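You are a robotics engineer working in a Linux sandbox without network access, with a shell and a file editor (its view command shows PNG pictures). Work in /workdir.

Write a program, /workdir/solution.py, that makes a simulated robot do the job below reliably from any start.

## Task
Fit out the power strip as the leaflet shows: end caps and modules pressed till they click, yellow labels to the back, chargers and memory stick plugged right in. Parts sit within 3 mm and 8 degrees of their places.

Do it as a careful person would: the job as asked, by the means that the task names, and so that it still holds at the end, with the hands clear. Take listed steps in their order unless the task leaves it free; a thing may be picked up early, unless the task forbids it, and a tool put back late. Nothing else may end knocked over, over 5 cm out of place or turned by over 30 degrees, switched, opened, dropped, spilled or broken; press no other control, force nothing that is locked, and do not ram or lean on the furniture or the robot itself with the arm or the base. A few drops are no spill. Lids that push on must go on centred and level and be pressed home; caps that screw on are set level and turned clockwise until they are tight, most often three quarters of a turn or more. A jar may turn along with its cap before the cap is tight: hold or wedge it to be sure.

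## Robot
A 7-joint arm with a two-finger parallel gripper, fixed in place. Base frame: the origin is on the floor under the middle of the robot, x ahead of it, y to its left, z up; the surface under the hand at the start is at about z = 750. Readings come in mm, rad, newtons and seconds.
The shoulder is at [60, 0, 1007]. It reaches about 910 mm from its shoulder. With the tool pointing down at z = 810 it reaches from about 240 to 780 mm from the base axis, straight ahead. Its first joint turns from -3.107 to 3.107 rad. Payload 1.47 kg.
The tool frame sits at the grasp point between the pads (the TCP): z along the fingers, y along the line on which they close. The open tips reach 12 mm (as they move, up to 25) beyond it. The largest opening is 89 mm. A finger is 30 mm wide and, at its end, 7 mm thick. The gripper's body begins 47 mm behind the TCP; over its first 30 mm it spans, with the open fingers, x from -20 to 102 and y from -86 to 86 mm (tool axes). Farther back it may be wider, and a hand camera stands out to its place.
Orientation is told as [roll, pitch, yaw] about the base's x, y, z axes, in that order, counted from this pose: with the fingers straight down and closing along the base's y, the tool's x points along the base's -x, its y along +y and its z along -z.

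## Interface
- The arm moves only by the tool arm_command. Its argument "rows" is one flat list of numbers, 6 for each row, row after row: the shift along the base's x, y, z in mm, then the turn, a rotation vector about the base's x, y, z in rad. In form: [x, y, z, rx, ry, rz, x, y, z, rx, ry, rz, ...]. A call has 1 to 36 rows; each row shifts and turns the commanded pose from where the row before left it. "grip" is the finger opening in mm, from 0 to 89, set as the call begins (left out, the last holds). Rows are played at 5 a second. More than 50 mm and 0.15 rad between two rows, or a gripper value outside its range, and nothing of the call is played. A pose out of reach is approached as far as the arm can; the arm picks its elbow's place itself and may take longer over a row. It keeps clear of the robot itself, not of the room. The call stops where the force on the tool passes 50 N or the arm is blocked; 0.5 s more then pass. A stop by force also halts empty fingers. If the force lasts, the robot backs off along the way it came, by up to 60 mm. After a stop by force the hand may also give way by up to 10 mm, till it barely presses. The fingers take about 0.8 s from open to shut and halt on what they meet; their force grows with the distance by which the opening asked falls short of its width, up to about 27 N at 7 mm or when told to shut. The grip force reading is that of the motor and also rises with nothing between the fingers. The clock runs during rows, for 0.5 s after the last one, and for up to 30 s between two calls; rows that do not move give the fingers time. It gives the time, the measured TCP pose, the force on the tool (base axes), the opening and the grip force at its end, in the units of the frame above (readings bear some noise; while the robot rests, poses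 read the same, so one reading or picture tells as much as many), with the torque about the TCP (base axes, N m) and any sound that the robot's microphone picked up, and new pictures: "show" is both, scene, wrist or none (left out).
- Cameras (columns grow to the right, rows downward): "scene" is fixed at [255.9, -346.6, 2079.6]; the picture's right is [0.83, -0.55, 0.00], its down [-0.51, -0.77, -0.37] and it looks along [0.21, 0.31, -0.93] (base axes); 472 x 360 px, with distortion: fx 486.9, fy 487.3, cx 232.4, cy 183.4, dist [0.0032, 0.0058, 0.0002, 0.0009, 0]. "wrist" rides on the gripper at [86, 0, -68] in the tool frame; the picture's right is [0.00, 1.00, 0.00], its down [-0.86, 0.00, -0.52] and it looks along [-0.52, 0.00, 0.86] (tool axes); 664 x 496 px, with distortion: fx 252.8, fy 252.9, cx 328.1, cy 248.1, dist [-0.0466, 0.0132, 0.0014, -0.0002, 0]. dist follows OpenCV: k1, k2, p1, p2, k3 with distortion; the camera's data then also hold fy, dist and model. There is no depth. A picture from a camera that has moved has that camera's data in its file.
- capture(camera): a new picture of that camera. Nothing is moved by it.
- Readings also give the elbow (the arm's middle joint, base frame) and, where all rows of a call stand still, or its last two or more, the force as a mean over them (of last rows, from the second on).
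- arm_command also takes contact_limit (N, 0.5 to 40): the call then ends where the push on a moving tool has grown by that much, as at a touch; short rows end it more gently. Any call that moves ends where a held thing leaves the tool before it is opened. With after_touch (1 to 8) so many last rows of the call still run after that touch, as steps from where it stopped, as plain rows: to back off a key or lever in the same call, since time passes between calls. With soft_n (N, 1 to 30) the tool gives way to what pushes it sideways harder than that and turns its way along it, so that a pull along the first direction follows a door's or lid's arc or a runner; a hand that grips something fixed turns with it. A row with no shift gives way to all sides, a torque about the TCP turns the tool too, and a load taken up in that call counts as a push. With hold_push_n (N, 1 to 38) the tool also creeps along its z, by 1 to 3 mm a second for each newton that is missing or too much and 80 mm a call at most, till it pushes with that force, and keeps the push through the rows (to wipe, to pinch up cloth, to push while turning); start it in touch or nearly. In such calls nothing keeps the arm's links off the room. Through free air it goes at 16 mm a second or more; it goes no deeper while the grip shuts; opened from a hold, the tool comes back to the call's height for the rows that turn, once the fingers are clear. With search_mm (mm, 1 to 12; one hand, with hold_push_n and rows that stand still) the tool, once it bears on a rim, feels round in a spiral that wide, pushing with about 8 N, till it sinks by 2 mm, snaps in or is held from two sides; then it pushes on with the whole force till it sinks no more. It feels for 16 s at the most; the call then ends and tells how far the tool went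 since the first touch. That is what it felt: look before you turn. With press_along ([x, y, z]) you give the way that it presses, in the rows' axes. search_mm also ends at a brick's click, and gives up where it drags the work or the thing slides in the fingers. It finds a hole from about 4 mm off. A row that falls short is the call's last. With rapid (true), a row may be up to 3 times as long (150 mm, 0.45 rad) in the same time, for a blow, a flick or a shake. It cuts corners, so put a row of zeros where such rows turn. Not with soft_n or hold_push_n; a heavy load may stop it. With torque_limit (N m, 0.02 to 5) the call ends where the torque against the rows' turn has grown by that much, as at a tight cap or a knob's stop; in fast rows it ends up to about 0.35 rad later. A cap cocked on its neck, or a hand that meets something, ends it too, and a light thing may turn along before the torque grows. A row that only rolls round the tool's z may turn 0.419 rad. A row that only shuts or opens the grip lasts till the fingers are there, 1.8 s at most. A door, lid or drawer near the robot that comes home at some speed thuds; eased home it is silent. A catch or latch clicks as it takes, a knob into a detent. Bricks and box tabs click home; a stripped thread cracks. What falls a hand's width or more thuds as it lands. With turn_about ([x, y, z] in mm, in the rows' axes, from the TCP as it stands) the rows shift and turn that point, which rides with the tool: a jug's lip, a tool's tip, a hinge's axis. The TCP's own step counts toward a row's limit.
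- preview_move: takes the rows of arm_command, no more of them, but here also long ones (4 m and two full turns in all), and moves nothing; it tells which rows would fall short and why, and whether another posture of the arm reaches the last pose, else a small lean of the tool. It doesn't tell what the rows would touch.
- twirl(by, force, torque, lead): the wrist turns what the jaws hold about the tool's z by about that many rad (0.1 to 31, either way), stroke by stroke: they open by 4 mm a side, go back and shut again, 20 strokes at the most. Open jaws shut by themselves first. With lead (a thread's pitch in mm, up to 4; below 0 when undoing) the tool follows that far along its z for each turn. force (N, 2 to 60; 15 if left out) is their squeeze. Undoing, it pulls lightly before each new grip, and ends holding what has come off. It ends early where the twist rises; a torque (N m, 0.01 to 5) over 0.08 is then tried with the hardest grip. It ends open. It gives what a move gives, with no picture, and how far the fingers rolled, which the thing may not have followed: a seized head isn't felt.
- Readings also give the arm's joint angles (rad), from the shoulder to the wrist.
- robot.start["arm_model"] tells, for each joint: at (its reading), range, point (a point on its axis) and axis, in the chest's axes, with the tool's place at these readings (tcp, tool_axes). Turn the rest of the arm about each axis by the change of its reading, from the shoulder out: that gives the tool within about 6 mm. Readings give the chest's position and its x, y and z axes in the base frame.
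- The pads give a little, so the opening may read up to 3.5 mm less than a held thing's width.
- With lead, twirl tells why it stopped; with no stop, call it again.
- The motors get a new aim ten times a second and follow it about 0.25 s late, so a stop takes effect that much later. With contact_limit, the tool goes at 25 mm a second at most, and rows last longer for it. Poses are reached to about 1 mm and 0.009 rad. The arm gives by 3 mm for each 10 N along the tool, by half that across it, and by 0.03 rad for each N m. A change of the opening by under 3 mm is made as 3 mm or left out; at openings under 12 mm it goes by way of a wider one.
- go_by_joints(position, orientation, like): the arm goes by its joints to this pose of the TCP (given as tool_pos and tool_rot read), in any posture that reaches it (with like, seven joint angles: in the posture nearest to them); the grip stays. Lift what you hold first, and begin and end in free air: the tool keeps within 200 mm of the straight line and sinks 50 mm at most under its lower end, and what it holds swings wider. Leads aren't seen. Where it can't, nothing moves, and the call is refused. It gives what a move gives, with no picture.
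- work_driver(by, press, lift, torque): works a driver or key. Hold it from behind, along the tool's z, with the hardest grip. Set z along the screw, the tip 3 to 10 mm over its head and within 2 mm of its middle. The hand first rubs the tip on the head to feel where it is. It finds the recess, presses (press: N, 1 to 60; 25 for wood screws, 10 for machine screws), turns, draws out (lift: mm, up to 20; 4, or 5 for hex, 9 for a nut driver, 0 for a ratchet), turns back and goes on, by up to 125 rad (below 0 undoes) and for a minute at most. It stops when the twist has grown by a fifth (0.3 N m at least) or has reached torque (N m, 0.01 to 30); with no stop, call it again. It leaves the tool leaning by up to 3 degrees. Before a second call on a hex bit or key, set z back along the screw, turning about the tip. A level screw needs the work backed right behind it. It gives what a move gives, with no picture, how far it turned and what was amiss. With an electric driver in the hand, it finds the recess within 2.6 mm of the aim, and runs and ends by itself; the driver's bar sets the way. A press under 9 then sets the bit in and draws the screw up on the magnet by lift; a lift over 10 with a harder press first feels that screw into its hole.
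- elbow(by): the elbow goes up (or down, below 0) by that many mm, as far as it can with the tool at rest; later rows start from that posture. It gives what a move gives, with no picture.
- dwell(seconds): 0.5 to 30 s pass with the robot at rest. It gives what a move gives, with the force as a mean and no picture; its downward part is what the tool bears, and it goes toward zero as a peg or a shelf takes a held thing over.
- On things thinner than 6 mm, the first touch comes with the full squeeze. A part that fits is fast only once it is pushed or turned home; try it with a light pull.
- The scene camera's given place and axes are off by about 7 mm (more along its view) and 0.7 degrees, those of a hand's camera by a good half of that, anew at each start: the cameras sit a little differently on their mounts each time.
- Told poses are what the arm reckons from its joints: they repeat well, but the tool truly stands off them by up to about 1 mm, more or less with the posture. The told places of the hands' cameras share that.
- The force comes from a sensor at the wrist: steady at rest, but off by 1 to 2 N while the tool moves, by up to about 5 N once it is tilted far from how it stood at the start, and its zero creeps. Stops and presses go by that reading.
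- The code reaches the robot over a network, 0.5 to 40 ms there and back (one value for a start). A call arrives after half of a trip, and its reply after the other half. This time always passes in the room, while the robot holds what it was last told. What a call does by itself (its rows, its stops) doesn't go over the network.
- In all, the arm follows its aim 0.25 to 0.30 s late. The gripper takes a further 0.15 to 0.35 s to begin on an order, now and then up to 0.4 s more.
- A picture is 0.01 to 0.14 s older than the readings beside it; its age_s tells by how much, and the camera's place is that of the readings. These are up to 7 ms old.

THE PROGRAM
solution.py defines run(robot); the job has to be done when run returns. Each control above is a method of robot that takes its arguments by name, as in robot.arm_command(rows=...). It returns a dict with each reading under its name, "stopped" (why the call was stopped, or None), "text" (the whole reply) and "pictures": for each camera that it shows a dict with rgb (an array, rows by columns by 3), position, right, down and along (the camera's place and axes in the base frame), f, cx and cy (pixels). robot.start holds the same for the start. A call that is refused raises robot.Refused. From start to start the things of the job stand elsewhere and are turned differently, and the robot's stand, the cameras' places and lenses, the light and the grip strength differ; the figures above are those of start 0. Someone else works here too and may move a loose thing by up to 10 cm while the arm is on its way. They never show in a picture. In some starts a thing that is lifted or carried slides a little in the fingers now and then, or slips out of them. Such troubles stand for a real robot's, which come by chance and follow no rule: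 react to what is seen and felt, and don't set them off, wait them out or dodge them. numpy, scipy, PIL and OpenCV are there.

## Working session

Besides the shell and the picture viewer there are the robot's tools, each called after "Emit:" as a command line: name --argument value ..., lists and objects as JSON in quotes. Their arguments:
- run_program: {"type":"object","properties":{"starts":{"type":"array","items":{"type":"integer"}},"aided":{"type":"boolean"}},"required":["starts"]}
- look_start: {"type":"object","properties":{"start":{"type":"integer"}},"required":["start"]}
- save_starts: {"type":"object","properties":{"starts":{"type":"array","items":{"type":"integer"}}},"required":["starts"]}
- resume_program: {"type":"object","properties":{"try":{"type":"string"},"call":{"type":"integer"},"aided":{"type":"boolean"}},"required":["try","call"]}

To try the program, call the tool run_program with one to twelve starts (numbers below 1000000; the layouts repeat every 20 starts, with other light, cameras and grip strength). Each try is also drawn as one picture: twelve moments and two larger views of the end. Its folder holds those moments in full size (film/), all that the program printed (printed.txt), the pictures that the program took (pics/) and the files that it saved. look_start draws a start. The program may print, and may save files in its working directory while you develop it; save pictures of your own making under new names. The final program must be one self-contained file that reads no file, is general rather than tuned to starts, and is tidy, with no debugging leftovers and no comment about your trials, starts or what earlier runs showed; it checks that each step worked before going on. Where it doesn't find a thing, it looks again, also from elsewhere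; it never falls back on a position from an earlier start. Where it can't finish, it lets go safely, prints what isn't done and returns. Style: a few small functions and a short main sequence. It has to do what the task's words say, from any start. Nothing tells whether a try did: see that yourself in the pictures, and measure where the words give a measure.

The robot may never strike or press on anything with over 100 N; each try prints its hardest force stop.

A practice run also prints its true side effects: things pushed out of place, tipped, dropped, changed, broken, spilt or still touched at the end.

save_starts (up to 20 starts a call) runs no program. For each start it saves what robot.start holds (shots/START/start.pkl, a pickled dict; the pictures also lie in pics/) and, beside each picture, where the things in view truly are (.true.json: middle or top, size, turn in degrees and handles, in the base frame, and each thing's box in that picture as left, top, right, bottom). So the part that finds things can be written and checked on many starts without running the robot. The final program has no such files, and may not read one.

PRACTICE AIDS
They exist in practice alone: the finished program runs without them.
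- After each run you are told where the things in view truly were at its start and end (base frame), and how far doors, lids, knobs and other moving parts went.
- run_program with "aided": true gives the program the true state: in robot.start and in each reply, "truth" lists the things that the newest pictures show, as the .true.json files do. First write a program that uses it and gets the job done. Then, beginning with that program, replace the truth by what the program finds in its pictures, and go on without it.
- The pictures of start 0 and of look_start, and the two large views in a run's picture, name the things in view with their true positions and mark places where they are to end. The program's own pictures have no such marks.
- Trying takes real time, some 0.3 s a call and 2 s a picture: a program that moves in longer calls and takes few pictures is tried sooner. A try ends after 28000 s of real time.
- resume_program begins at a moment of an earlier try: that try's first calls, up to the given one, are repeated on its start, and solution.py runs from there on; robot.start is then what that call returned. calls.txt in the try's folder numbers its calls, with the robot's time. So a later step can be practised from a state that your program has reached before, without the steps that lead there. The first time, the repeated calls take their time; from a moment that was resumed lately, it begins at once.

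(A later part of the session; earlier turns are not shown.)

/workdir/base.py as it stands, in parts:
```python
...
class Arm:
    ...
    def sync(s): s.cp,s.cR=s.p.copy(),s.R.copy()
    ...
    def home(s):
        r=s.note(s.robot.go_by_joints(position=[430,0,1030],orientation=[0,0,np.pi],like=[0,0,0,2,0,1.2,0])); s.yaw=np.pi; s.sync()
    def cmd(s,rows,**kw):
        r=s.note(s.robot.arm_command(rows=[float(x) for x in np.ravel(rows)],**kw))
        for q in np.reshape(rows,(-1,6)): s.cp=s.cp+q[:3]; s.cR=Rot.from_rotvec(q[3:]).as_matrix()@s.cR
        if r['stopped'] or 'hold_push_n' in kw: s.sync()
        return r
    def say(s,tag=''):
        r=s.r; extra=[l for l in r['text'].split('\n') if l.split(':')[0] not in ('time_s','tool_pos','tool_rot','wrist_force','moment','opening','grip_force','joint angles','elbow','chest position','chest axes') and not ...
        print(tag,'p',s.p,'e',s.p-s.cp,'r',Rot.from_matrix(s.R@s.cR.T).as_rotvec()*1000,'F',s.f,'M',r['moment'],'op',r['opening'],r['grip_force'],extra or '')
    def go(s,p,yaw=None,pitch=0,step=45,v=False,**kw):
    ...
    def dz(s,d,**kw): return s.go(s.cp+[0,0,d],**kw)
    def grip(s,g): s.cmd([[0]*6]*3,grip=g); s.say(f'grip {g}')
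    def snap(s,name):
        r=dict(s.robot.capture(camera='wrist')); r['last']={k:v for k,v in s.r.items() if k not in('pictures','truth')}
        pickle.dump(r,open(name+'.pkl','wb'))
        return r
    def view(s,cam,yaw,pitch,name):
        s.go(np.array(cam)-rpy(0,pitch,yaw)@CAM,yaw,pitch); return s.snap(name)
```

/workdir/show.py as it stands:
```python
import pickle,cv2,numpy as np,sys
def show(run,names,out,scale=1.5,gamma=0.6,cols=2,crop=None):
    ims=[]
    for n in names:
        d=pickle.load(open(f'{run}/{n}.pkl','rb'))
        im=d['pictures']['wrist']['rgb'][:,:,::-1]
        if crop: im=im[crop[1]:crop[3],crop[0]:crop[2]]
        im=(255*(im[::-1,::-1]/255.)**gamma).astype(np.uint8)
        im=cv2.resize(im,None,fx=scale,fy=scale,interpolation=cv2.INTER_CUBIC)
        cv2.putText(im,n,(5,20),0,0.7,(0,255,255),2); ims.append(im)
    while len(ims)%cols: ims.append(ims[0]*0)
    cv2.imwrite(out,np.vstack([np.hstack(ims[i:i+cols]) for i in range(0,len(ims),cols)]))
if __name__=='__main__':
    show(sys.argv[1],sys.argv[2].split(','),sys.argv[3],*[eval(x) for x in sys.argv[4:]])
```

```bash
cd /workdir; python3 - <<'E'
s=open('base.py').read()
s=s.replace("""        for q in np.reshape(rows,(-1,6)): s.cp=s.cp+q[:3]; s.cR=Rot.from_rotvec(q[3:]).as_matrix()@s.cR
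        if r['stopped'] or 'hold_push_n' in kw: s.sync()
""","""        c0=s.cp.copy()
        for q in np.reshape(rows,(-1,6)): s.cp=s.cp+q[:3]; s.cR=Rot.from_rotvec(q[3:]).as_matrix()@s.cR
        if r['stopped'] and 'changed by as much' in r['stopped']:
            d=s.cp-c0; d/=np.linalg.norm(d); s.cp=c0+d*((s.p-c0)@d)
        elif r['stopped'] or 'hold_push_n' in kw: s.sync()
""")
s=s.replace("print(tag,'p',s.p,'e',s.p-s.cp,'r',Rot.from_matrix(s.R@s.cR.T).as_rotvec()*1000,'F',s.f,'M',r['moment'],'op',r['opening'],r['grip_force'],extra or '')",
"print(tag,'p',s.p,'e',s.p-s.cp,'F',s.f,'op',r['opening'],r['grip_force'],[e[:110] for e in extra if not e.startswith('mean')] or '')")
s+='''
def tip(w): return np.interp(w,[0,9,20,30,45,58,70,89],[24.7,25.4,25.4,25.2,23.8,21.9,18.8,12.5])
'''
open('base.py','w').write(s)
E
cat base.py > solution.py; cat >> solution.py <<'E'
def run(robot):
    a=Arm(robot); a.home()
    T={}
    for t in robot.start['truth']: T.setdefault(t['name'],[]).append(t)
    S=T['power strip'][0]; ph=np.radians(S['yaw']); ux=np.array([np.cos(ph),np.sin(ph),0]); c=np.array(S['centre'])*[1,1,0]
    jobs=[('end cap',0,-130.7,58,45,15,38,50,-2),('end cap',1,130.7,58,45,15,38,50,2),('switch module',0,-92.1,45,39,9,42,54,0),('white socket module',0,-46.5,45,39,9,42,54,0),
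      ('orange socket module',0,-0.9,45,39,9,42,54,0),('usb module',0,33.55,45,39,9,42,54,5),('white charger',0,-46.5,20,69,20,54,104,0),('memory stick',0,33.55,18,55,15,54,97,0)]
    for k,(n,i,x,w,h,dep,rim,seat,off) in enumerate(jobs):
        t=T[n][i]; q=np.radians(t['yaw']); u=np.array([np.cos(q),np.sin(q),0]); p=np.array(t['centre'])*[1,1,0]+u*off
        top=t['foot_top_z'][1]; dz=tip(w)-dep
        print('=====',n)
        a.go(p+[0,0,900],q+P,grip=min(w+24,89)); a.snap(f'{k}a')
        a.go(p+[0,0,top+dz],step=25); a.grip(0)
        a.dz(15,step=5); a.say('lift'); a.go(p+[0,0,920]); a.say('up'); a.snap(f'{k}b')
        g=c+ux*(x+off)
        a.go(g+[0,0,920],ph+P); a.go(g+[0,0,750+rim+h+dz+5],step=25); a.snap(f'{k}c'); a.say('above')
        a.go(g+[0,0,750+seat+dz-1],step=2,contact_limit=3)
        print('height over seat',a.p[2]-(750+seat+dz))
        for j in range(14):
            a.dz(-1.2); a.say(f'  {a.p[2]-(750+seat+dz):.1f}')
            if a.f[2]>32: break
        a.snap(f'{k}d')
        a.go([*a.cp[:2],a.p[2]]); a.grip(w+12); a.go(g+[0,0,920],step=25); r=a.snap(f'{k}e')
        print([t for t in r['truth'] if t['name']==n])
E
```

```text
(no output)
```

Emit:
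run_program --starts '[13]' --aided true

```text
start 13: the program ran to its end; ended at 263 s after 241 calls; force stops 0; side effects: none; picture: runs/006_start13/film.png
truly, at the start (base frame, mm): power strip middle [570.0, 10.0, 771.0], turned -90.0 degrees; end cap middle [508.0, -278.0, 776.0], turned -85.0 degrees; end cap middle [526.0, -361.0, 776.0], turned -68.0 degrees; switch module middle [635.0, 315.0, 773.0], turned -86.0 degrees; white socket module middle [635.0, 237.0, 773.0], turned -96.0 degrees; orange socket module middle [635.0, 393.0, 773.0], turned -81.0 degrees; usb module middle [550.0, 285.0, 773.0], turned -93.0 degrees; network module middle [550.0, 395.0, 773.0], turned -85.0 degrees; video module middle [550.0, 232.0, 773.0], turned -98.0 degrees; blank module middle [550.0, 340.0, 773.0], turned -88.0 degrees; white charger middle [605.0, -313.0, 791.0], turned -78.0 degrees; black charger middle [589.0, -245.0, 791.0], turned -78.0 degrees; memory stick middle [620.0, -383.0, 791.0], turned -78.0 degrees; parts tray middle [615.0, 315.0, 755.0], turned -90.0 degrees
truly, at the end (base frame, mm): power strip middle [570.0, 10.0, 771.0], turned -90.0 degrees; end cap middle [570.0, 141.0, 781.0], turned -90.0 degrees; end cap middle [570.0, -121.0, 782.0], turned -90.0 degrees; switch module middle [570.0, 102.0, 784.0], turned -90.0 degrees; white socket module middle [570.0, 57.0, 784.0], turned -90.0 degrees; orange socket module middle [570.0, 11.0, 785.0], turned -90.0 degrees; usb module middle [570.0, -24.0, 792.0], turned -90.0 degrees; network module middle [550.0, 395.0, 773.0], turned -85.0 degrees; video module middle [550.0, 232.0, 773.0], turned -98.0 degrees; blank module middle [550.0, 340.0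, 773.0], turned -88.0 degrees; white charger middle [570.0, 57.0, 825.0], turned -90.0 degrees; black charger middle [590.0, -245.0, 791.0], turned -78.0 degrees; memory stick middle [570.0, -24.0, 827.0], turned -90.0 degrees; leaflet middle [881.0, 62.0, 883.0], turned -93.0 degrees; spray head middle [816.0, -236.0, 884.0], turned -71.0 degrees; parts tray middle [580.0, -318.0, 763.0], turned -78.0 degrees
truly, parts that move: spray trigger turns from 0 (shut) to 19 (open) degrees: -0 at the start, -0 to -0 on the way, -0 at the end; spray nozzle turns from 0 (shut) to 90 (open) degrees: 0 at the start, 0 to 0 on the way, 0 at the end
  4.9] op 20.0 27.9 
  13.8 p [570.6  56.7 873.2] e [0.6 0.2 3.3] F [-0.6 -2.3  5.1] op 20.0 28.1 
  13.3 p [570.6  56.7 872.7] e [0.6 0.2 4. ] F [-1.4 -2.6  6.6] op 20.0 27.7 
  13.0 p [570.6  56.8 872.4] e [0.6 0.3 4.9] F [-1.8 -2.6  7.4] op 20.0 27.7 
  12.7 p [570.6  56.8 872.1] e [0.6 0.3 5.8] F [-2.8 -2.8  9.5] op 20.0 27.6 
grip 32 p [570.4  56.8 872.1] e [0.4 0.3 0. ] F [0.1 0.6 0.4] op 32.0 0.0 
[{'name': 'white charger', 'centre': [570.0, 57.0, 825.0], 'size': [36.0, 20.0, 69.0], 'yaw': -90.0, 'tilt': 0, 'foot_top_z': [790.0, 859.0]}]
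===== memory stick
grip 0 p [ 620.2 -382.6  829.8] e [0.2 0.4 0.4] F [-0.1  0.5  1. ] op 17.9 27.7 
lift p [ 620.2 -382.8  844.7] e [0.2 0.2 0.3] F [0.1 0.4 0.2] op 17.9 27.6 
up p [ 620.2 -383.2  920.7] e [ 0.2 -0.2  0.7] F [-0.1  0.4  0.6] op 17.9 28.1 
above p [570.7 -23.5 876.3] e [0.7  0.05 1.9 ] F [-0.3  0.6  3.7] op 17.9 28.2 
go p [570.3 -23.7 873.6] e [ 0.3  -0.15  0.  ] F [ 0.1  0.2 -2.1] op 17.9 27.9 ['stopped in row 4: the force on the tool changed by as much as was asked; the commanded pose now lies on the ro']
height over seat 16.200000000000045
  16.4 p [570.5 -23.7 873.8] e [ 0.5  -0.15  1.4 ] F [ 0.3  0.2 -0.1] op 17.9 27.6 
  16.4 p [570.7 -23.7 873.8] e [ 0.7  -0.15  2.6 ] F [0.  0.3 2.7] op 17.9 27.9 
  16.3 p [570.4 -23.8 873.7] e [ 0.4  -0.25  3.7 ] F [0.5 0.5 4.1] op 17.9 27.7 
  15.8 p [570.8 -23.7 873.2] e [ 0.8  -0.15  4.4 ] F [-0.4  0.6  5.9] op 17.9 27.9 
  15.8 p [571.2 -23.5 873.2] e [1.2  0.05 5.6 ] F [0.  0.7 7. ] op 17.9 28.2 
  15.3 p [571.3 -23.6 872.7] e [ 1.3  -0.05  6.3 ] F [-1.   0.6  8.3] op 17.9 27.6 
  14.6 p [571.4 -23.7 872. ] e [ 1.4  -0.15  6.8 ] F [-1.9  0.4  9.8] op 17.9 27.5 
  14.4 p [571.5 -23.4 871.8] e [1.5  0.15 7.8 ] F [-2.1 -0.2 10.3] op 17.9 27.8 
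  14.1 p [571.6 -23.4 871.5] e [1.6  0.15 8.7 ] F [-3.3  0.4 12.2] op 17.9 28.2 
  13.4 p [571.6 -23.4 870.8] e [1.6  0.15 9.2 ] F [-3.6  0.6 13.5] op 17.9 28.3 
  12.9 p [571.7 -23.5 870.3] e [1.7  0.05 9.9 ] F [-4.3  0.5 15.3] op 17.9 28.1 
  12.7 p [571.8 -23.5 870.1] e [ 1.8   0.05 10.9 ] F [-4.1  0.6 15.1] op 17.9 28.1 
  12.2 p [571.6 -23.7 869.6] e [ 1.6  -0.15 11.6 ] F [-4.   1.  16.3] op 17.9 28.0 
  7.4 p [571.7 -23.5 864.8] e [1.7  0.05 8.  ] F [-2.1  0.1 11.1] op 17.9 28.1 ['heard: snap']
grip 30 p [570.1 -23.5 865. ] e [0.1  0.05 0.2 ] F [0.  0.6 0.5] op 29.9 0.0 
[{'name': 'memory stick', 'centre': [570.0, -24.0, 827.0], 'size': [9.0, 18.0, 55.0], 'yaw': -90.0, 'tilt': 1, 'foot_top_z': [800.0, 855.0]}]
```

```bash
cd /workdir; cat $(ls -d runs/* | tail -1)/printed.txt | cut -c1-200 | head -150
```

```text
===== end cap
grip 0 p [ 507.8 -276.3  806.7] e [-0.03 -0.29  0.8 ] F [-0.1  0.3  0.4] op 58.0 27.7 
lift p [ 507.6 -276.1  821.4] e [-0.23 -0.09  0.5 ] F [ 0.1  0.1 -0.2] op 58.0 28.5 
up p [ 507.7 -276.2  920.1] e [-0.13 -0.19  0.1 ] F [-0.1  0.3 -0.1] op 58.0 27.6 
above p [569.7 143.  844.7] e [-0.3  0.3 -0.2] F [ 0.  -0.1 -0.2] op 58.0 27.8 
go p [570.1 142.7 811.8] e [ 0.1 -0.   0. ] F [-0.2  0.2  0.9] op 58.0 26.8 ['stopped in row 19: the force on the tool changed by as much as was asked; the commanded pose now lies on the r']
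height over seat 4.899999999999977
  4.9 p [570.2 142.7 811.8] e [ 0.2 -0.   1.2] F [-0.5  0.2  2.7] op 58.0 27.6 
  4.8 p [570.2 142.7 811.7] e [ 0.2 -0.   2.3] F [-1.2 -0.1  4.7] op 58.0 27.7 
  4.7 p [570.3 142.7 811.6] e [ 0.3 -0.   3.4] F [-2.  -0.2  6.5] op 58.0 28.0 
  4.6 p [570.3 142.8 811.5] e [0.3 0.1 4.5] F [-3.9 -0.7 10.1] op 58.0 27.5 
  3.5 p [570.2 142.5 810.4] e [ 0.2 -0.2  4.6] F [-4.  -0.8 10.4] op 58.0 27.9 ['heard: snap']
  3.5 p [570.2 142.5 810.4] e [ 0.2 -0.2  5.8] F [-4.8 -1.1 12.2] op 58.0 27.9 
  3.5 p [570.3 142.5 810.4] e [ 0.3 -0.2  7. ] F [-5.7 -1.6 14. ] op 58.0 27.8 
  3.5 p [570.3 142.5 810.4] e [ 0.3 -0.2  8.2] F [-6.6 -1.7 16. ] op 58.0 27.5 
  3.5 p [570.3 142.5 810.4] e [ 0.3 -0.2  9.4] F [-8.6 -2.5 19.7] op 58.0 27.7 
  3.5 p [570.3 142.5 810.4] e [ 0.3 -0.2 10.6] F [-9.8 -2.6 21.5] op 58.0 27.7 
  3.5 p [570.3 142.5 810.4] e [ 0.3 -0.2 11.8] F [-10.6  -2.7  23.1] op 58.0 27.4 
  3.5 p [570.4 142.5 810.4] e [ 0.4 -0.2 13. ] F [-11.6  -3.1  25.1] op 58.0 28.4 
  3.4 p [570.4 142.5 810.3] e [ 0.4 -0.2 14.1] F [-12.1  -3.1  26.7] op 58.0 27.5 
  3.4 p [570.4 142.5 810.3] e [ 0.4 -0.2 15.3] F [-13.3  -3.4  28.7] op 58.0 27.6 
grip 70 p [570.3 142.5 810.3] e [ 0.3 -0.2  0. ] F [0.2 0.5 0.4] op 69.9 0.0 
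[{'name': 'end cap', 'centre': [570.0, 141.0, 781.0], 'size': [26.0, 58.0, 45.0], 'yaw': -90.0, 'tilt': 0, 'foot_top_z': [758.0, 803.0]}, {'name': 'end cap', 'centre': [526.0, -361.0, 776.0], 'size': 
===== end cap
grip 0 p [ 526.7 -362.5  805.3] e [-0.05  0.35 -0.6 ] F [0.3 0.2 0.2] op 58.0 27.6 
lift p [ 526.5 -362.3  820.1] e [-0.25  0.55 -0.8 ] F [0.1 0.2 0. ] op 58.0 27.1 
up p [ 526.7 -362.7  919.1] e [-0.05  0.15 -0.9 ] F [0.2 0.1 0.2] op 58.0 27.3 
above p [ 570.1 -121.9  843.7] e [ 0.1  0.8 -1.2] F [ 0.1  0.2 -0.1] op 58.0 27.0 
go p [ 570.4 -122.1  843.2] e [0.4 0.6 0. ] F [ 0.1 -0.1  0.4] op 58.0 27.1 ['stopped in row 3: the force on the tool changed by as much as was asked; the commanded pose now lies on the ro']
height over seat 36.30000000000007
  36.4 p [ 570.4 -122.2  843.3] e [0.4 0.5 1.3] F [-0.1  0.   2.5] op 58.0 26.9 
  36.4 p [ 570.5 -122.3  843.3] e [0.5 0.4 2.5] F [-1.   0.1  4.4] op 58.0 27.2 
  36.4 p [ 570.6 -122.3  843.3] e [0.6 0.4 3.7] F [-1.7  0.2  6.2] op 58.0 26.7 
  36.3 p [ 570.6 -122.4  843.2] e [0.6 0.3 4.8] F [-0.9  0.6  7.1] op 58.0 27.5 
  36.2 p [ 570.7 -122.6  843.1] e [0.7 0.1 5.9] F [-2.7  0.9 10.6] op 58.0 27.8 
  36.1 p [ 570.9 -122.5  843. ] e [0.9 0.2 7. ] F [-3.9  1.  12.4] op 58.0 26.9 
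  27.1 p [ 569.6 -122.9  834. ] e [-0.4 -0.2 -0.8] F [ 0.1 -1.7 -0.7] op 58.0 27.5 
  27.3 p [ 570.1 -123.   834.2] e [ 0.1 -0.3  0.6] F [-1.7 -1.2  0.5] op 58.0 27.2 
  26.2 p [ 569.7 -122.7  833.1] e [-0.3 -0.   0.7] F [-0.3 -1.9  1.4] op 58.0 27.0 
  24.1 p [ 569.9 -122.8  831. ] e [-0.1 -0.1 -0.2] F [-1.9 -1.4  0.9] op 58.0 27.2 
  23.7 p [ 569.7 -122.7  830.6] e [-0.3 -0.   0.6] F [-0.5 -2.3  1. ] op 58.0 26.8 
  21.5 p [ 569.9 -122.9  828.4] e [-0.1 -0.2 -0.4] F [-1.9 -1.8  0.9] op 58.0 26.6 
  21.4 p [ 569.7 -122.8  828.3] e [-0.3 -0.1  0.7] F [-0.3 -2.4  0.1] op 58.0 26.9 
  20.2 p [ 569.6 -122.8  827.1] e [-0.4 -0.1  0.7] F [-0.7 -2.2  1.2] op 58.0 27.3 
grip 70 p [ 569.9 -122.5  826.9] e [-0.1  0.2 -0.2] F [-0.1  0.2  0.2] op 69.9 0.1 
[{'name': 'end cap', 'centre': [570.0, 141.0, 781.0], 'size': [26.0, 58.0, 45.0], 'yaw': -90.0, 'tilt': 0, 'foot_top_z': [758.0, 803.0]}, {'name': 'end cap', 'centre': [570.0, -121.0, 782.0], 'size': 
===== switch module
grip 0 p [635.1 315.5 807.5] e [ 0.1  0.5 -0.3] F [0.2 0.  0.3] op 44.9 27.8 
lift p [635.  315.5 822.3] e [-0.   0.5 -0.5] F [0.2 0.2 0.2] op 44.9 27.8 
up p [634.7 315.6 919.7] e [-0.3  0.6 -0.3] F [ 0.1  0.4 -0.2] op 44.9 27.4 
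above p [570.3 102.8 850.6] e [ 0.3  0.7 -0.2] F [-0.1  0.3  0. ] op 44.9 27.6 
go p [570.5 103.  818.7] e [0.5 0.9 0. ] F [0.2 0.4 0.7] op 44.9 27.5 ['stopped in row 18: the force on the tool changed by as much as was asked; the commanded pose now lies on the r']
height over seat -0.09999999999990905
  -0.1 p [570.5 103.  818.7] e [0.5 0.9 1.2] F [-0.5  0.1  2.9] op 44.9 27.6 
  -0.2 p [570.5 103.  818.6] e [0.5 0.9 2.3] F [-1.2  0.   5. ] op 44.9 27.2 
  -0.2 p [570.5 103.1 818.6] e [0.5 1.  3.5] F [-2.3 -0.1  6.8] op 44.9 27.3 
  -0.3 p [570.6 103.1 818.5] e [0.6 1.  4.6] F [-4.1 -0.5 10.5] op 44.9 28.1 
  -0.3 p [570.6 103.2 818.5] e [0.6 1.1 5.8] F [-5.1 -0.6 12.5] op 44.9 28.2 
  -0.3 p [570.6 103.2 818.5] e [0.6 1.1 7. ] F [-6.1 -0.7 14.4] op 44.9 28.1 
  -0.4 p [570.6 103.3 818.4] e [0.6 1.2 8.1] F [-7.1 -0.9 16.2] op 44.9 27.6 
  -0.4 p [570.6 103.4 818.4] e [0.6 1.3 9.3] F [-7.9 -1.1 18. ] op 44.9 27.2 
  -1.6 p [570.5 103.2 817.2] e [0.5 1.1 9.3] F [-9.5 -1.7 19. ] op 44.9 27.8 ['heard: snap']
  -1.6 p [570.5 103.2 817.2] e [ 0.5  1.1 10.5] F [-10.4  -1.7  22. ] op 44.9 28.2 
  -1.6 p [570.5 103.2 817.2] e [ 0.5  1.1 11.7] F [-11.3  -1.9  23.9] op 44.9 27.6 
  -1.6 p [570.5 103.2 817.2] e [ 0.5  1.1 12.9] F [-12.3  -2.2  25.7] op 44.9 28.4 
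  -1.7 p [570.5 103.2 817.1] e [ 0.5  1.1 14. ] F [-13.3  -2.3  27.5] op 44.9 28.9 
  -1.7 p [570.6 103.2 817.1] e [ 0.6  1.1 15.2] F [-14.2  -2.5  29.4] op 44.9 27.5 
grip 57 p [570.5 103.2 817.2] e [0.5 1.1 0.1] F [0.2 0.4 0.6] op 56.8 0.0 
[{'name': 'switch module', 'centre': [570.0, 102.0, 784.0], 'size': [45.0, 45.0, 39.0], 'yaw': -90.0, 'tilt': 0, 'foot_top_z': [764.0, 803.0]}]
===== white socket module
grip 0 p [635.3 237.4 807.7] e [ 0.3  0.4 -0.1] F [0.2 0.6 0.6] op 44.9 28.1 
lift p [636.  237.5 822.4] e [ 1.   0.5 -0.4] F [ 0.3  0.6 -0.1] op 44.9 27.8 
up p [636.2 237.  920.4] e [1.2 0.  0.4] F [ 0.4  0.1 -0.2] op 44.9 28.0 
above p [570.1  57.3 850.3] e [ 0.1  0.8 -0.5] F [ 0.5  0.4 -0.2] op 44.9 27.5 
go p [570.6  57.4 822.4] e [0.6 0.9 0. ] F [0.  0.2 0.7] op 44.9 28.1 ['stopped in row 17: the force on the tool changed by as much as was asked; the commanded pose now lies on the r']
height over seat 3.6000000000000227
  3.5 p [570.6  57.4 822.3] e [0.6 0.9 1.1] F [-0.5  0.1  2.7] op 44.9 28.1 
  3.4 p [570.6  57.4 822.2] e [0.6 0.9 2.2] F [-1.4  0.1  4.8] op 44.9 27.8 
  3.4 p [570.6  57.4 822.2] e [0.6 0.9 3.4] F [-2.6 -0.1  6.6] op 44.9 27.6 
  3.3 p [570.6  57.4 822.1] e [0.6 0.9 4.5] F [-3.7 -0.1  8.5] op 44.9 27.3 
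  3.2 p [570.6  57.5 822. ] e [0.6 1.  5.6] F [-5.8 -0.3 12.3] op 44.9 28.1 
  3.2 p [570.7  57.5 822. ] e [0.7 1.  6.8] F [-6.7 -0.4 14.1] op 44.9 28.2 
  3.1 p [570.7  57.5 821.9] e [0.7 1.  7.9] F [-7.7 -0.4 15.9] op 44.9 27.9 
  2.9 p [570.5  57.7 821.7] e [0.5 1.2 8.9] F [-8.6 -0.6 18. ] op 44.9 28.1 
  2.1 p [570.3  57.4 820.9] e [0.3 0.9 9.3] F [-10.4  -0.3  18.5] op 44.9 28.7 ['heard: snap']
  2.1 p [570.3  57.4 820.9] e [ 0.3  0.9 10.5] F [-10.2  -0.6  19.9] op 44.9 28.3 
  2.1 p [570.3  57.4 820.9] e [ 0.3  0.9 11.7] F [-12.1  -0.7  23.7] op 44.9 28.3 
  2.1 p [570.3  57.4 820.9] e [ 0.3  0.9 12.9] F [-12.9  -0.8  25.5] op 44.9 28.2 
  2.0 p [570.3  57.4 820.8] e [ 0.3  0.9 14. ] F [-13.6  -0.9  27.3] op 44.9 28.0 
  2.0 p [570.4  57.4 820.8] e [ 0.4  0.9 15.2] F [-14.3  -1.1  29.1] op 44.9 28.2 
grip 57 p [570.3  57.4 820.8] e [0.3 0.9 0. ] F [0.  0.2 0.3] op 56.8 0.1 
[{'name': 'white socket module', 'centre': [570.0, 57.0, 784.0], 'size': [45.0, 45.0, 39.0], 'yaw': -90.0, 'tilt': 0, 'foot_top_z': [764.0, 803.0]}]
===== orange socket module
grip 0 p [635. 394. 808.] e [0.  1.  0.2] F [0.1 0.4 0.5] op 44.9 27.4 
lift p [635.6 393.9 822.6] e [ 0.6  0.9 -0.2] F [0.2 0.2 0. ] op 44.9 27.0 
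up p [635.4 394.3 920.2] e [0.4 1.3 0.2] F [ 0.3  0.2 -0.2] op 44.9 27.2 
above p [570.7  11.3 850.5] e [ 0.7  0.4 -0.3] F [0.2 0.1 0.1] op 44.9 28.1 
go p [570.3  11.3 847.4] e [0.3 0.4 0. ] F [-0.5  0.3  0.8] op 44.9 27.9 ['stopped in row 4: the force on the tool changed by as much as was asked; the commanded pose now lies on the ro']
height over seat 28.600000000000023
  27.1 p [570.   11.5 845.9] e [ 0.   0.6 -0.3] F [0.1 0.2 0. ] op 44.9 27.4 
  25.6 p [570.4  11.6 844.4] e [ 0.4  0.7 -0.6] F [-1.6 -0.2 -0.4] op 44.9 27.8 
  25.5 p [570.2  11.6 844.3] e [0.2 0.7 0.5] F [-1.  -0.2 -0.3] op 44.9 27.5 
  24.1 p [570.3  11.7 842.9] e [0.3 0.8 0.3] F [-0.2  0.   0.3] op 44.9 27.7 
  22.6 p [570.5  11.7 841.4] e [0.5 0.8 0. ] F [-1.7 -0.2 -0.5] op 44.9 27.5 
  21.7 p [570.3  11.9 840.5] e [0.3 1.  0.3] F [-1.2  0.   0.7] op 44.9 27.7 
  20.1 p [570.4  11.3 838.9] e [ 0.4  0.4 -0.1] F [-1.9  0.1  0.3] op 44.9 28.1 
  19.4 p [570.2  11.5 838.2] e [0.2 0.6 0.4] F [-0.9  0.5  0.3] op 44.9 28.2 
  17.7 p [570.6  11.6 836.5] e [ 0.6  0.7 -0.1] F [-1.9  0.1 -0.4] op 44.9 27.8 
  16.9 p [570.3  11.7 835.7] e [0.3 0.8 0.3] F [-1.2  0.2  0.6] op 44.9 28.0 
  15.5 p [570.2  11.7 834.3] e [0.2 0.8 0.1] F [-0.3  0.4  0.1] op 44.9 27.9 
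  14.5 p [570.1  11.7 833.3] e [0.1 0.8 0.3] F [ 0.3  0.2 -0.1] op 44.9 28.0 
  13.0 p [570.5  11.9 831.8] e [0.5 1.  0. ] F [-1.7  0.  -0.3] op 44.9 27.8 
  12.2 p [570.2  12.1 831. ] e [0.2 1.2 0.4] F [-1.   0.4  0.4] op 44.9 27.4 
grip 57 p [570.5  11.8 831. ] e [0.5 0.9 0. ] F [0.  0.  0.2] op 56.8 0.1 
[{'name': 'orange socket module', 'centre': [570.0, 11.0, 785.0], 'size': [45.0, 45.0, 39.0], 'yaw': -90.0, 'tilt': 0, 'foot_top_z': [765.0, 804.0]}]
===== usb module
grip 0 p [550.1 280.5 807. ] e [ 0.36  0.49 -0.8 ] F [0.  0.1 0.7] op 44.9 27.3 
lift p [550.7 280.7 822.5] e [ 0.96  0.69 -0.3 ] F [0.2 0.1 0.2] op 44.9 28.0 
up p [549.9 280.8 920.1] e [0.16 0.79 0.1 ] F [0.3 0.3 0.1] op 44.9 27.8 
above p [570.2 -28.3 850. ] e [ 0.2   0.25 -0.8 ] F [0.1 0.2 0.1] op 44.9 27.9 
go p [570.3 -28.3 842.1] e [0.3  0.25 0.  ] F [-0.4  0.2  0.2] op 44.9 27.6 ['stopped in row 6: the force on the tool changed by as much as was asked; the commanded pose now lies on the ro']
height over seat 23.300000000000068
  22.5 p [570.1 -28.4 841.3] e [0.1  0.15 0.4 ] F [-0.1  0.3  0.6] op 44.9 27.2 
  20.7 p [570.5 -28.2 839.5] e [ 0.5   0.35 -0.2 ] F [-1.7  0.4  0.1] op 44.9 28.0 
  20.3 p [570.2 -28.  839.1] e [0.2  0.55 0.6 ] F [-1.1  0.6  0.9] op 44.9 27.7 
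  18.9 p [570.1 -28.1 837.7] e [0.1  0.45 0.4 ] F [-0.4  0.6  0.5] op 44.9 27.5 
  17.7 p [570.1 -28.2 836.5] e [0.1  0.35 0.4 ] F [-0.1  0.5  0.5] op 44.9 28.0 
  17.2 p [570.1 -28.2 836. ] e [0.1  0.35 1.1 ] F [-0.5  0.2  1.6] op 44.9 28.0 
  16.6 p [570.1 -28.  835.4] e [0.1  0.55 1.7 ] F [-1.   0.5  3.5] op 44.9 27.9 
  16.3 p [570.1 -28.  835.1] e [0.1  0.55 2.6 ] F [-1.6  0.6  4.4] op 44.9 27.3 
  15.5 p [570.2 -28.  834.3] e [0.2  0.55 3.  ] F [-2.3  0.4  5.6] op 44.9 27.1 
  14.9 p [570.4 -28.1 833.7] e [0.4  0.45 3.6 ] F [-3.1  0.7  7.4] op 44.9 27.3 
  13.4 p [570.2 -28.  832.2] e [0.2  0.55 3.3 ] F [-2.3  0.6  5.3] op 44.9 27.7 
  11.4 p [570.3 -28.1 830.2] e [0.3  0.45 2.5 ] F [-2.3  0.5  5.2] op 44.9 27.7 
  11.0 p [570.1 -28.1 829.8] e [0.1  0.45 3.3 ] F [-2.3  0.4  5.2] op 44.9 27.8 
  9.5 p [570.1 -28.1 828.3] e [0.1  0.45 3.  ] F [-2.3  0.7  5.8] op 44.9 28.5 
grip 57 p [570.1 -28.1 828.3] e [0.1  0.45 0.  ] F [0.1 0.3 0.4] op 57.3 0.0 
[{'name': 'usb module', 'centre': [570.0, -24.0, 795.0], 'size': [22.0, 45.0, 39.0], 'yaw': -90.0, 'tilt': 0, 'foot_top_z': [775.0, 814.0]}]
===== white charger
grip 0 p [ 605.3 -312.7  831.2] e [ 0.3  0.3 -0.2] F [-1.3 -0.3  0.5] op 20.0 28.1 
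lift p [ 605.4 -312.3  846.3] e [ 0.4  0.7 -0.1] F [0.  0.1 0.4] op 20.0 27.3 
up p [ 605.6 -312.7  919.8] e [ 0.6  0.3 -0.2] F [ 0.1  0.2 -0.1] op 20.0 27.8 
above p [570.3  57.  884. ] e [0.3 0.5 0.6] F [ 0.2 -0.5  0.9] op 20.0 28.5 
go p [570.2  56.6 883.1] e [0.2 0.1 0. ] F [-0.1 -0.3  0. ] op 20.0 28.3 ['stopped in row 3: the force on the tool changed by as much as was asked; the commanded pose now lies on the ro']
height over seat 23.700000000000045
  23.0 p [570.4  56.7 882.4] e [0.4 0.2 0.5] F [ 0.6 -1.9  0.9] op 20.0 28.1 
  21.9 p [570.1  56.9 881.3] e [0.1 0.4 0.6] F [ 0.4 -2.4  1.2] op 20.0 27.8 
  21.1 p [570.4  56.8 880.5] e [0.4 0.3 1. ] F [ 0.4 -1.2  0.8] op 20.0 27.7 
  20.2 p [570.8  56.6 879.6] e [0.8 0.1 1.3] F [ 0.  -2.1  3.3] op 20.0 28.1 
  19.9 p [570.8  56.7 879.3] e [0.8 0.2 2.2] F [-0.2 -2.3  4.1] op 20.0 27.8 
```

```bash
cd /workdir; python3 show.py runs/006_start13 0c,2c,3c,5c,6c,7c v/t1.png 1.6 0.6 3 '(190,130,470,460)'
```

```text
(no output)
```

View /workdir/v/t1.png

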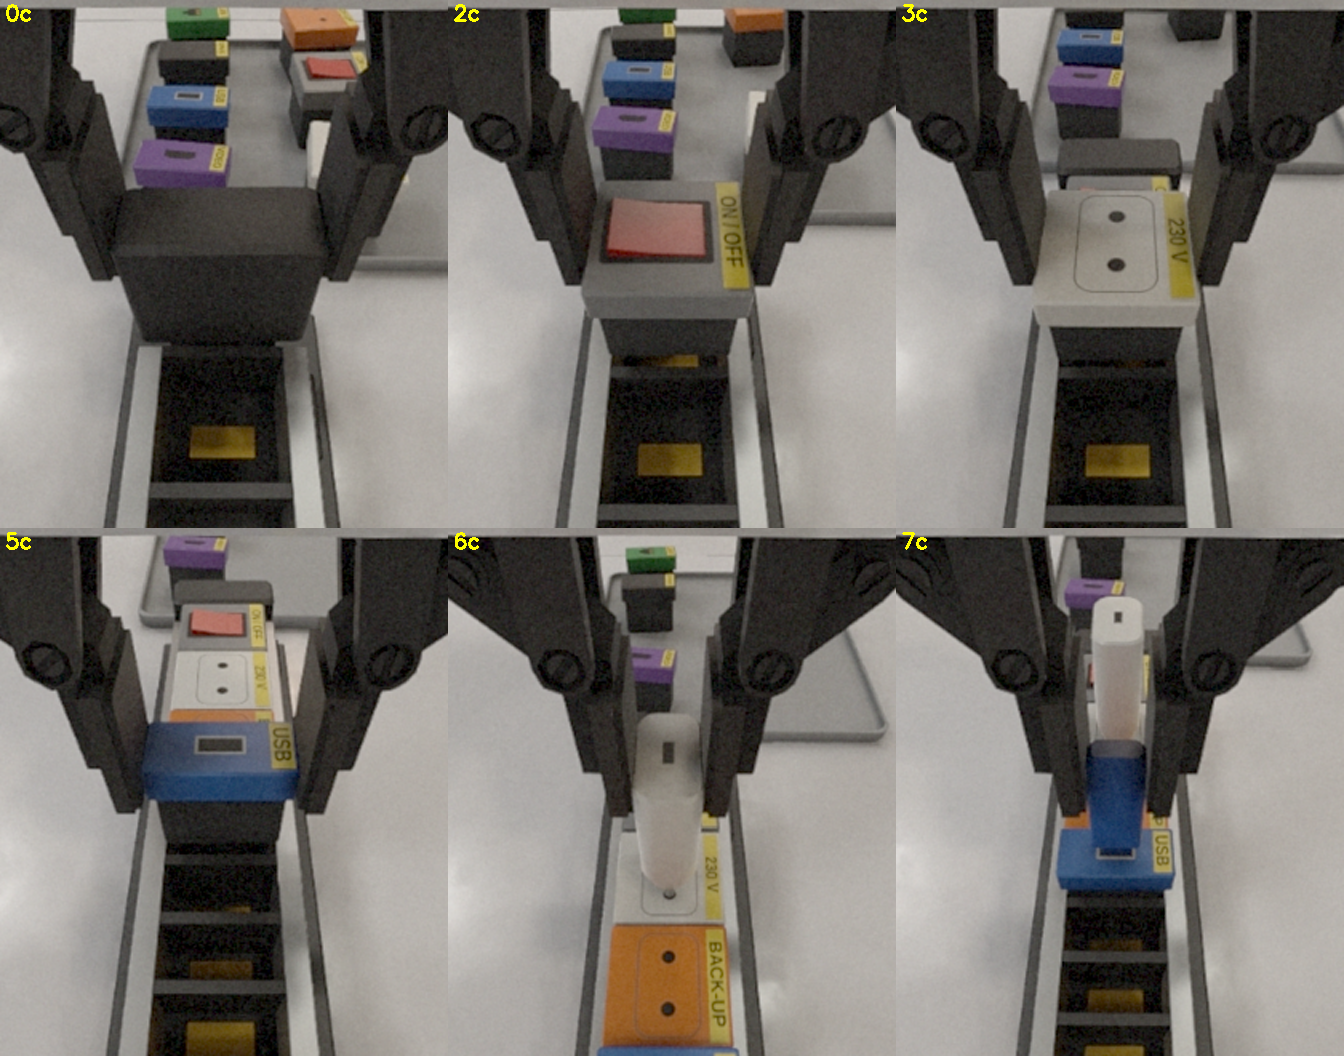

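```bash
cd /workdir; cat base.py > solution.py; cat >> solution.py <<'E'
def run(robot):
    a=Arm(robot); a.home(); T={}
    def keep(r):
        for t in r['truth']:
            if 'size' in t: T[(t['name'],tuple(t['centre']))]=t
    keep(robot.start)
    for i,az in enumerate([0.55,0,-0.55]):
        a.go([60+520*np.cos(az),520*np.sin(az),1040],P+az); keep(a.snap(f'v{i}'))
    S=[t for t in T.values() if t['name']=='power strip'][0]; c=np.array(S['centre'])
    a.go([450,0,1030],P)
    for i,(yaw,pitch,off,h) in enumerate([(P/2,0,70,200),(P/2,.5,0,200),(P,0.25,40,220),(1.5*P,.5,0,200),(1.5*P,0,70,200)]):
        a.view(c+[-off*np.cos(yaw),-off*np.sin(yaw),h],yaw,pitch,f'c{i}')
    k=0
    for t in sorted(T.values(),key=lambda t:t['centre'][1]):
        if not any(w in t['name'] for w in('module','cap','charger','stick')): continue
        yaw=(np.radians(t['yaw'])+P*(robot.start['tool_pos'][1]>0))%(2*P)
        if not 1<yaw<2*P-.5: yaw=(yaw+P)%(2*P)
        p=np.array(t['centre'],float); r=np.hypot(p[0]-60,p[1])
        if r>690: p[:2]=[60,0]+(p[:2]-[60,0])*690/r
        p[2]=max(t['foot_top_z'][1]+50,850)
        if abs(yaw-a.yaw)>1: a.go([*a.cp[:2],920]); a.go([450,a.cp[1],920],yaw)
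        a.go([*p[:2],890],yaw); a.go(p,yaw); a.snap(f'p{k}'); k+=1; a.go([*p[:2],890])
E
```

```text
(no output)
```

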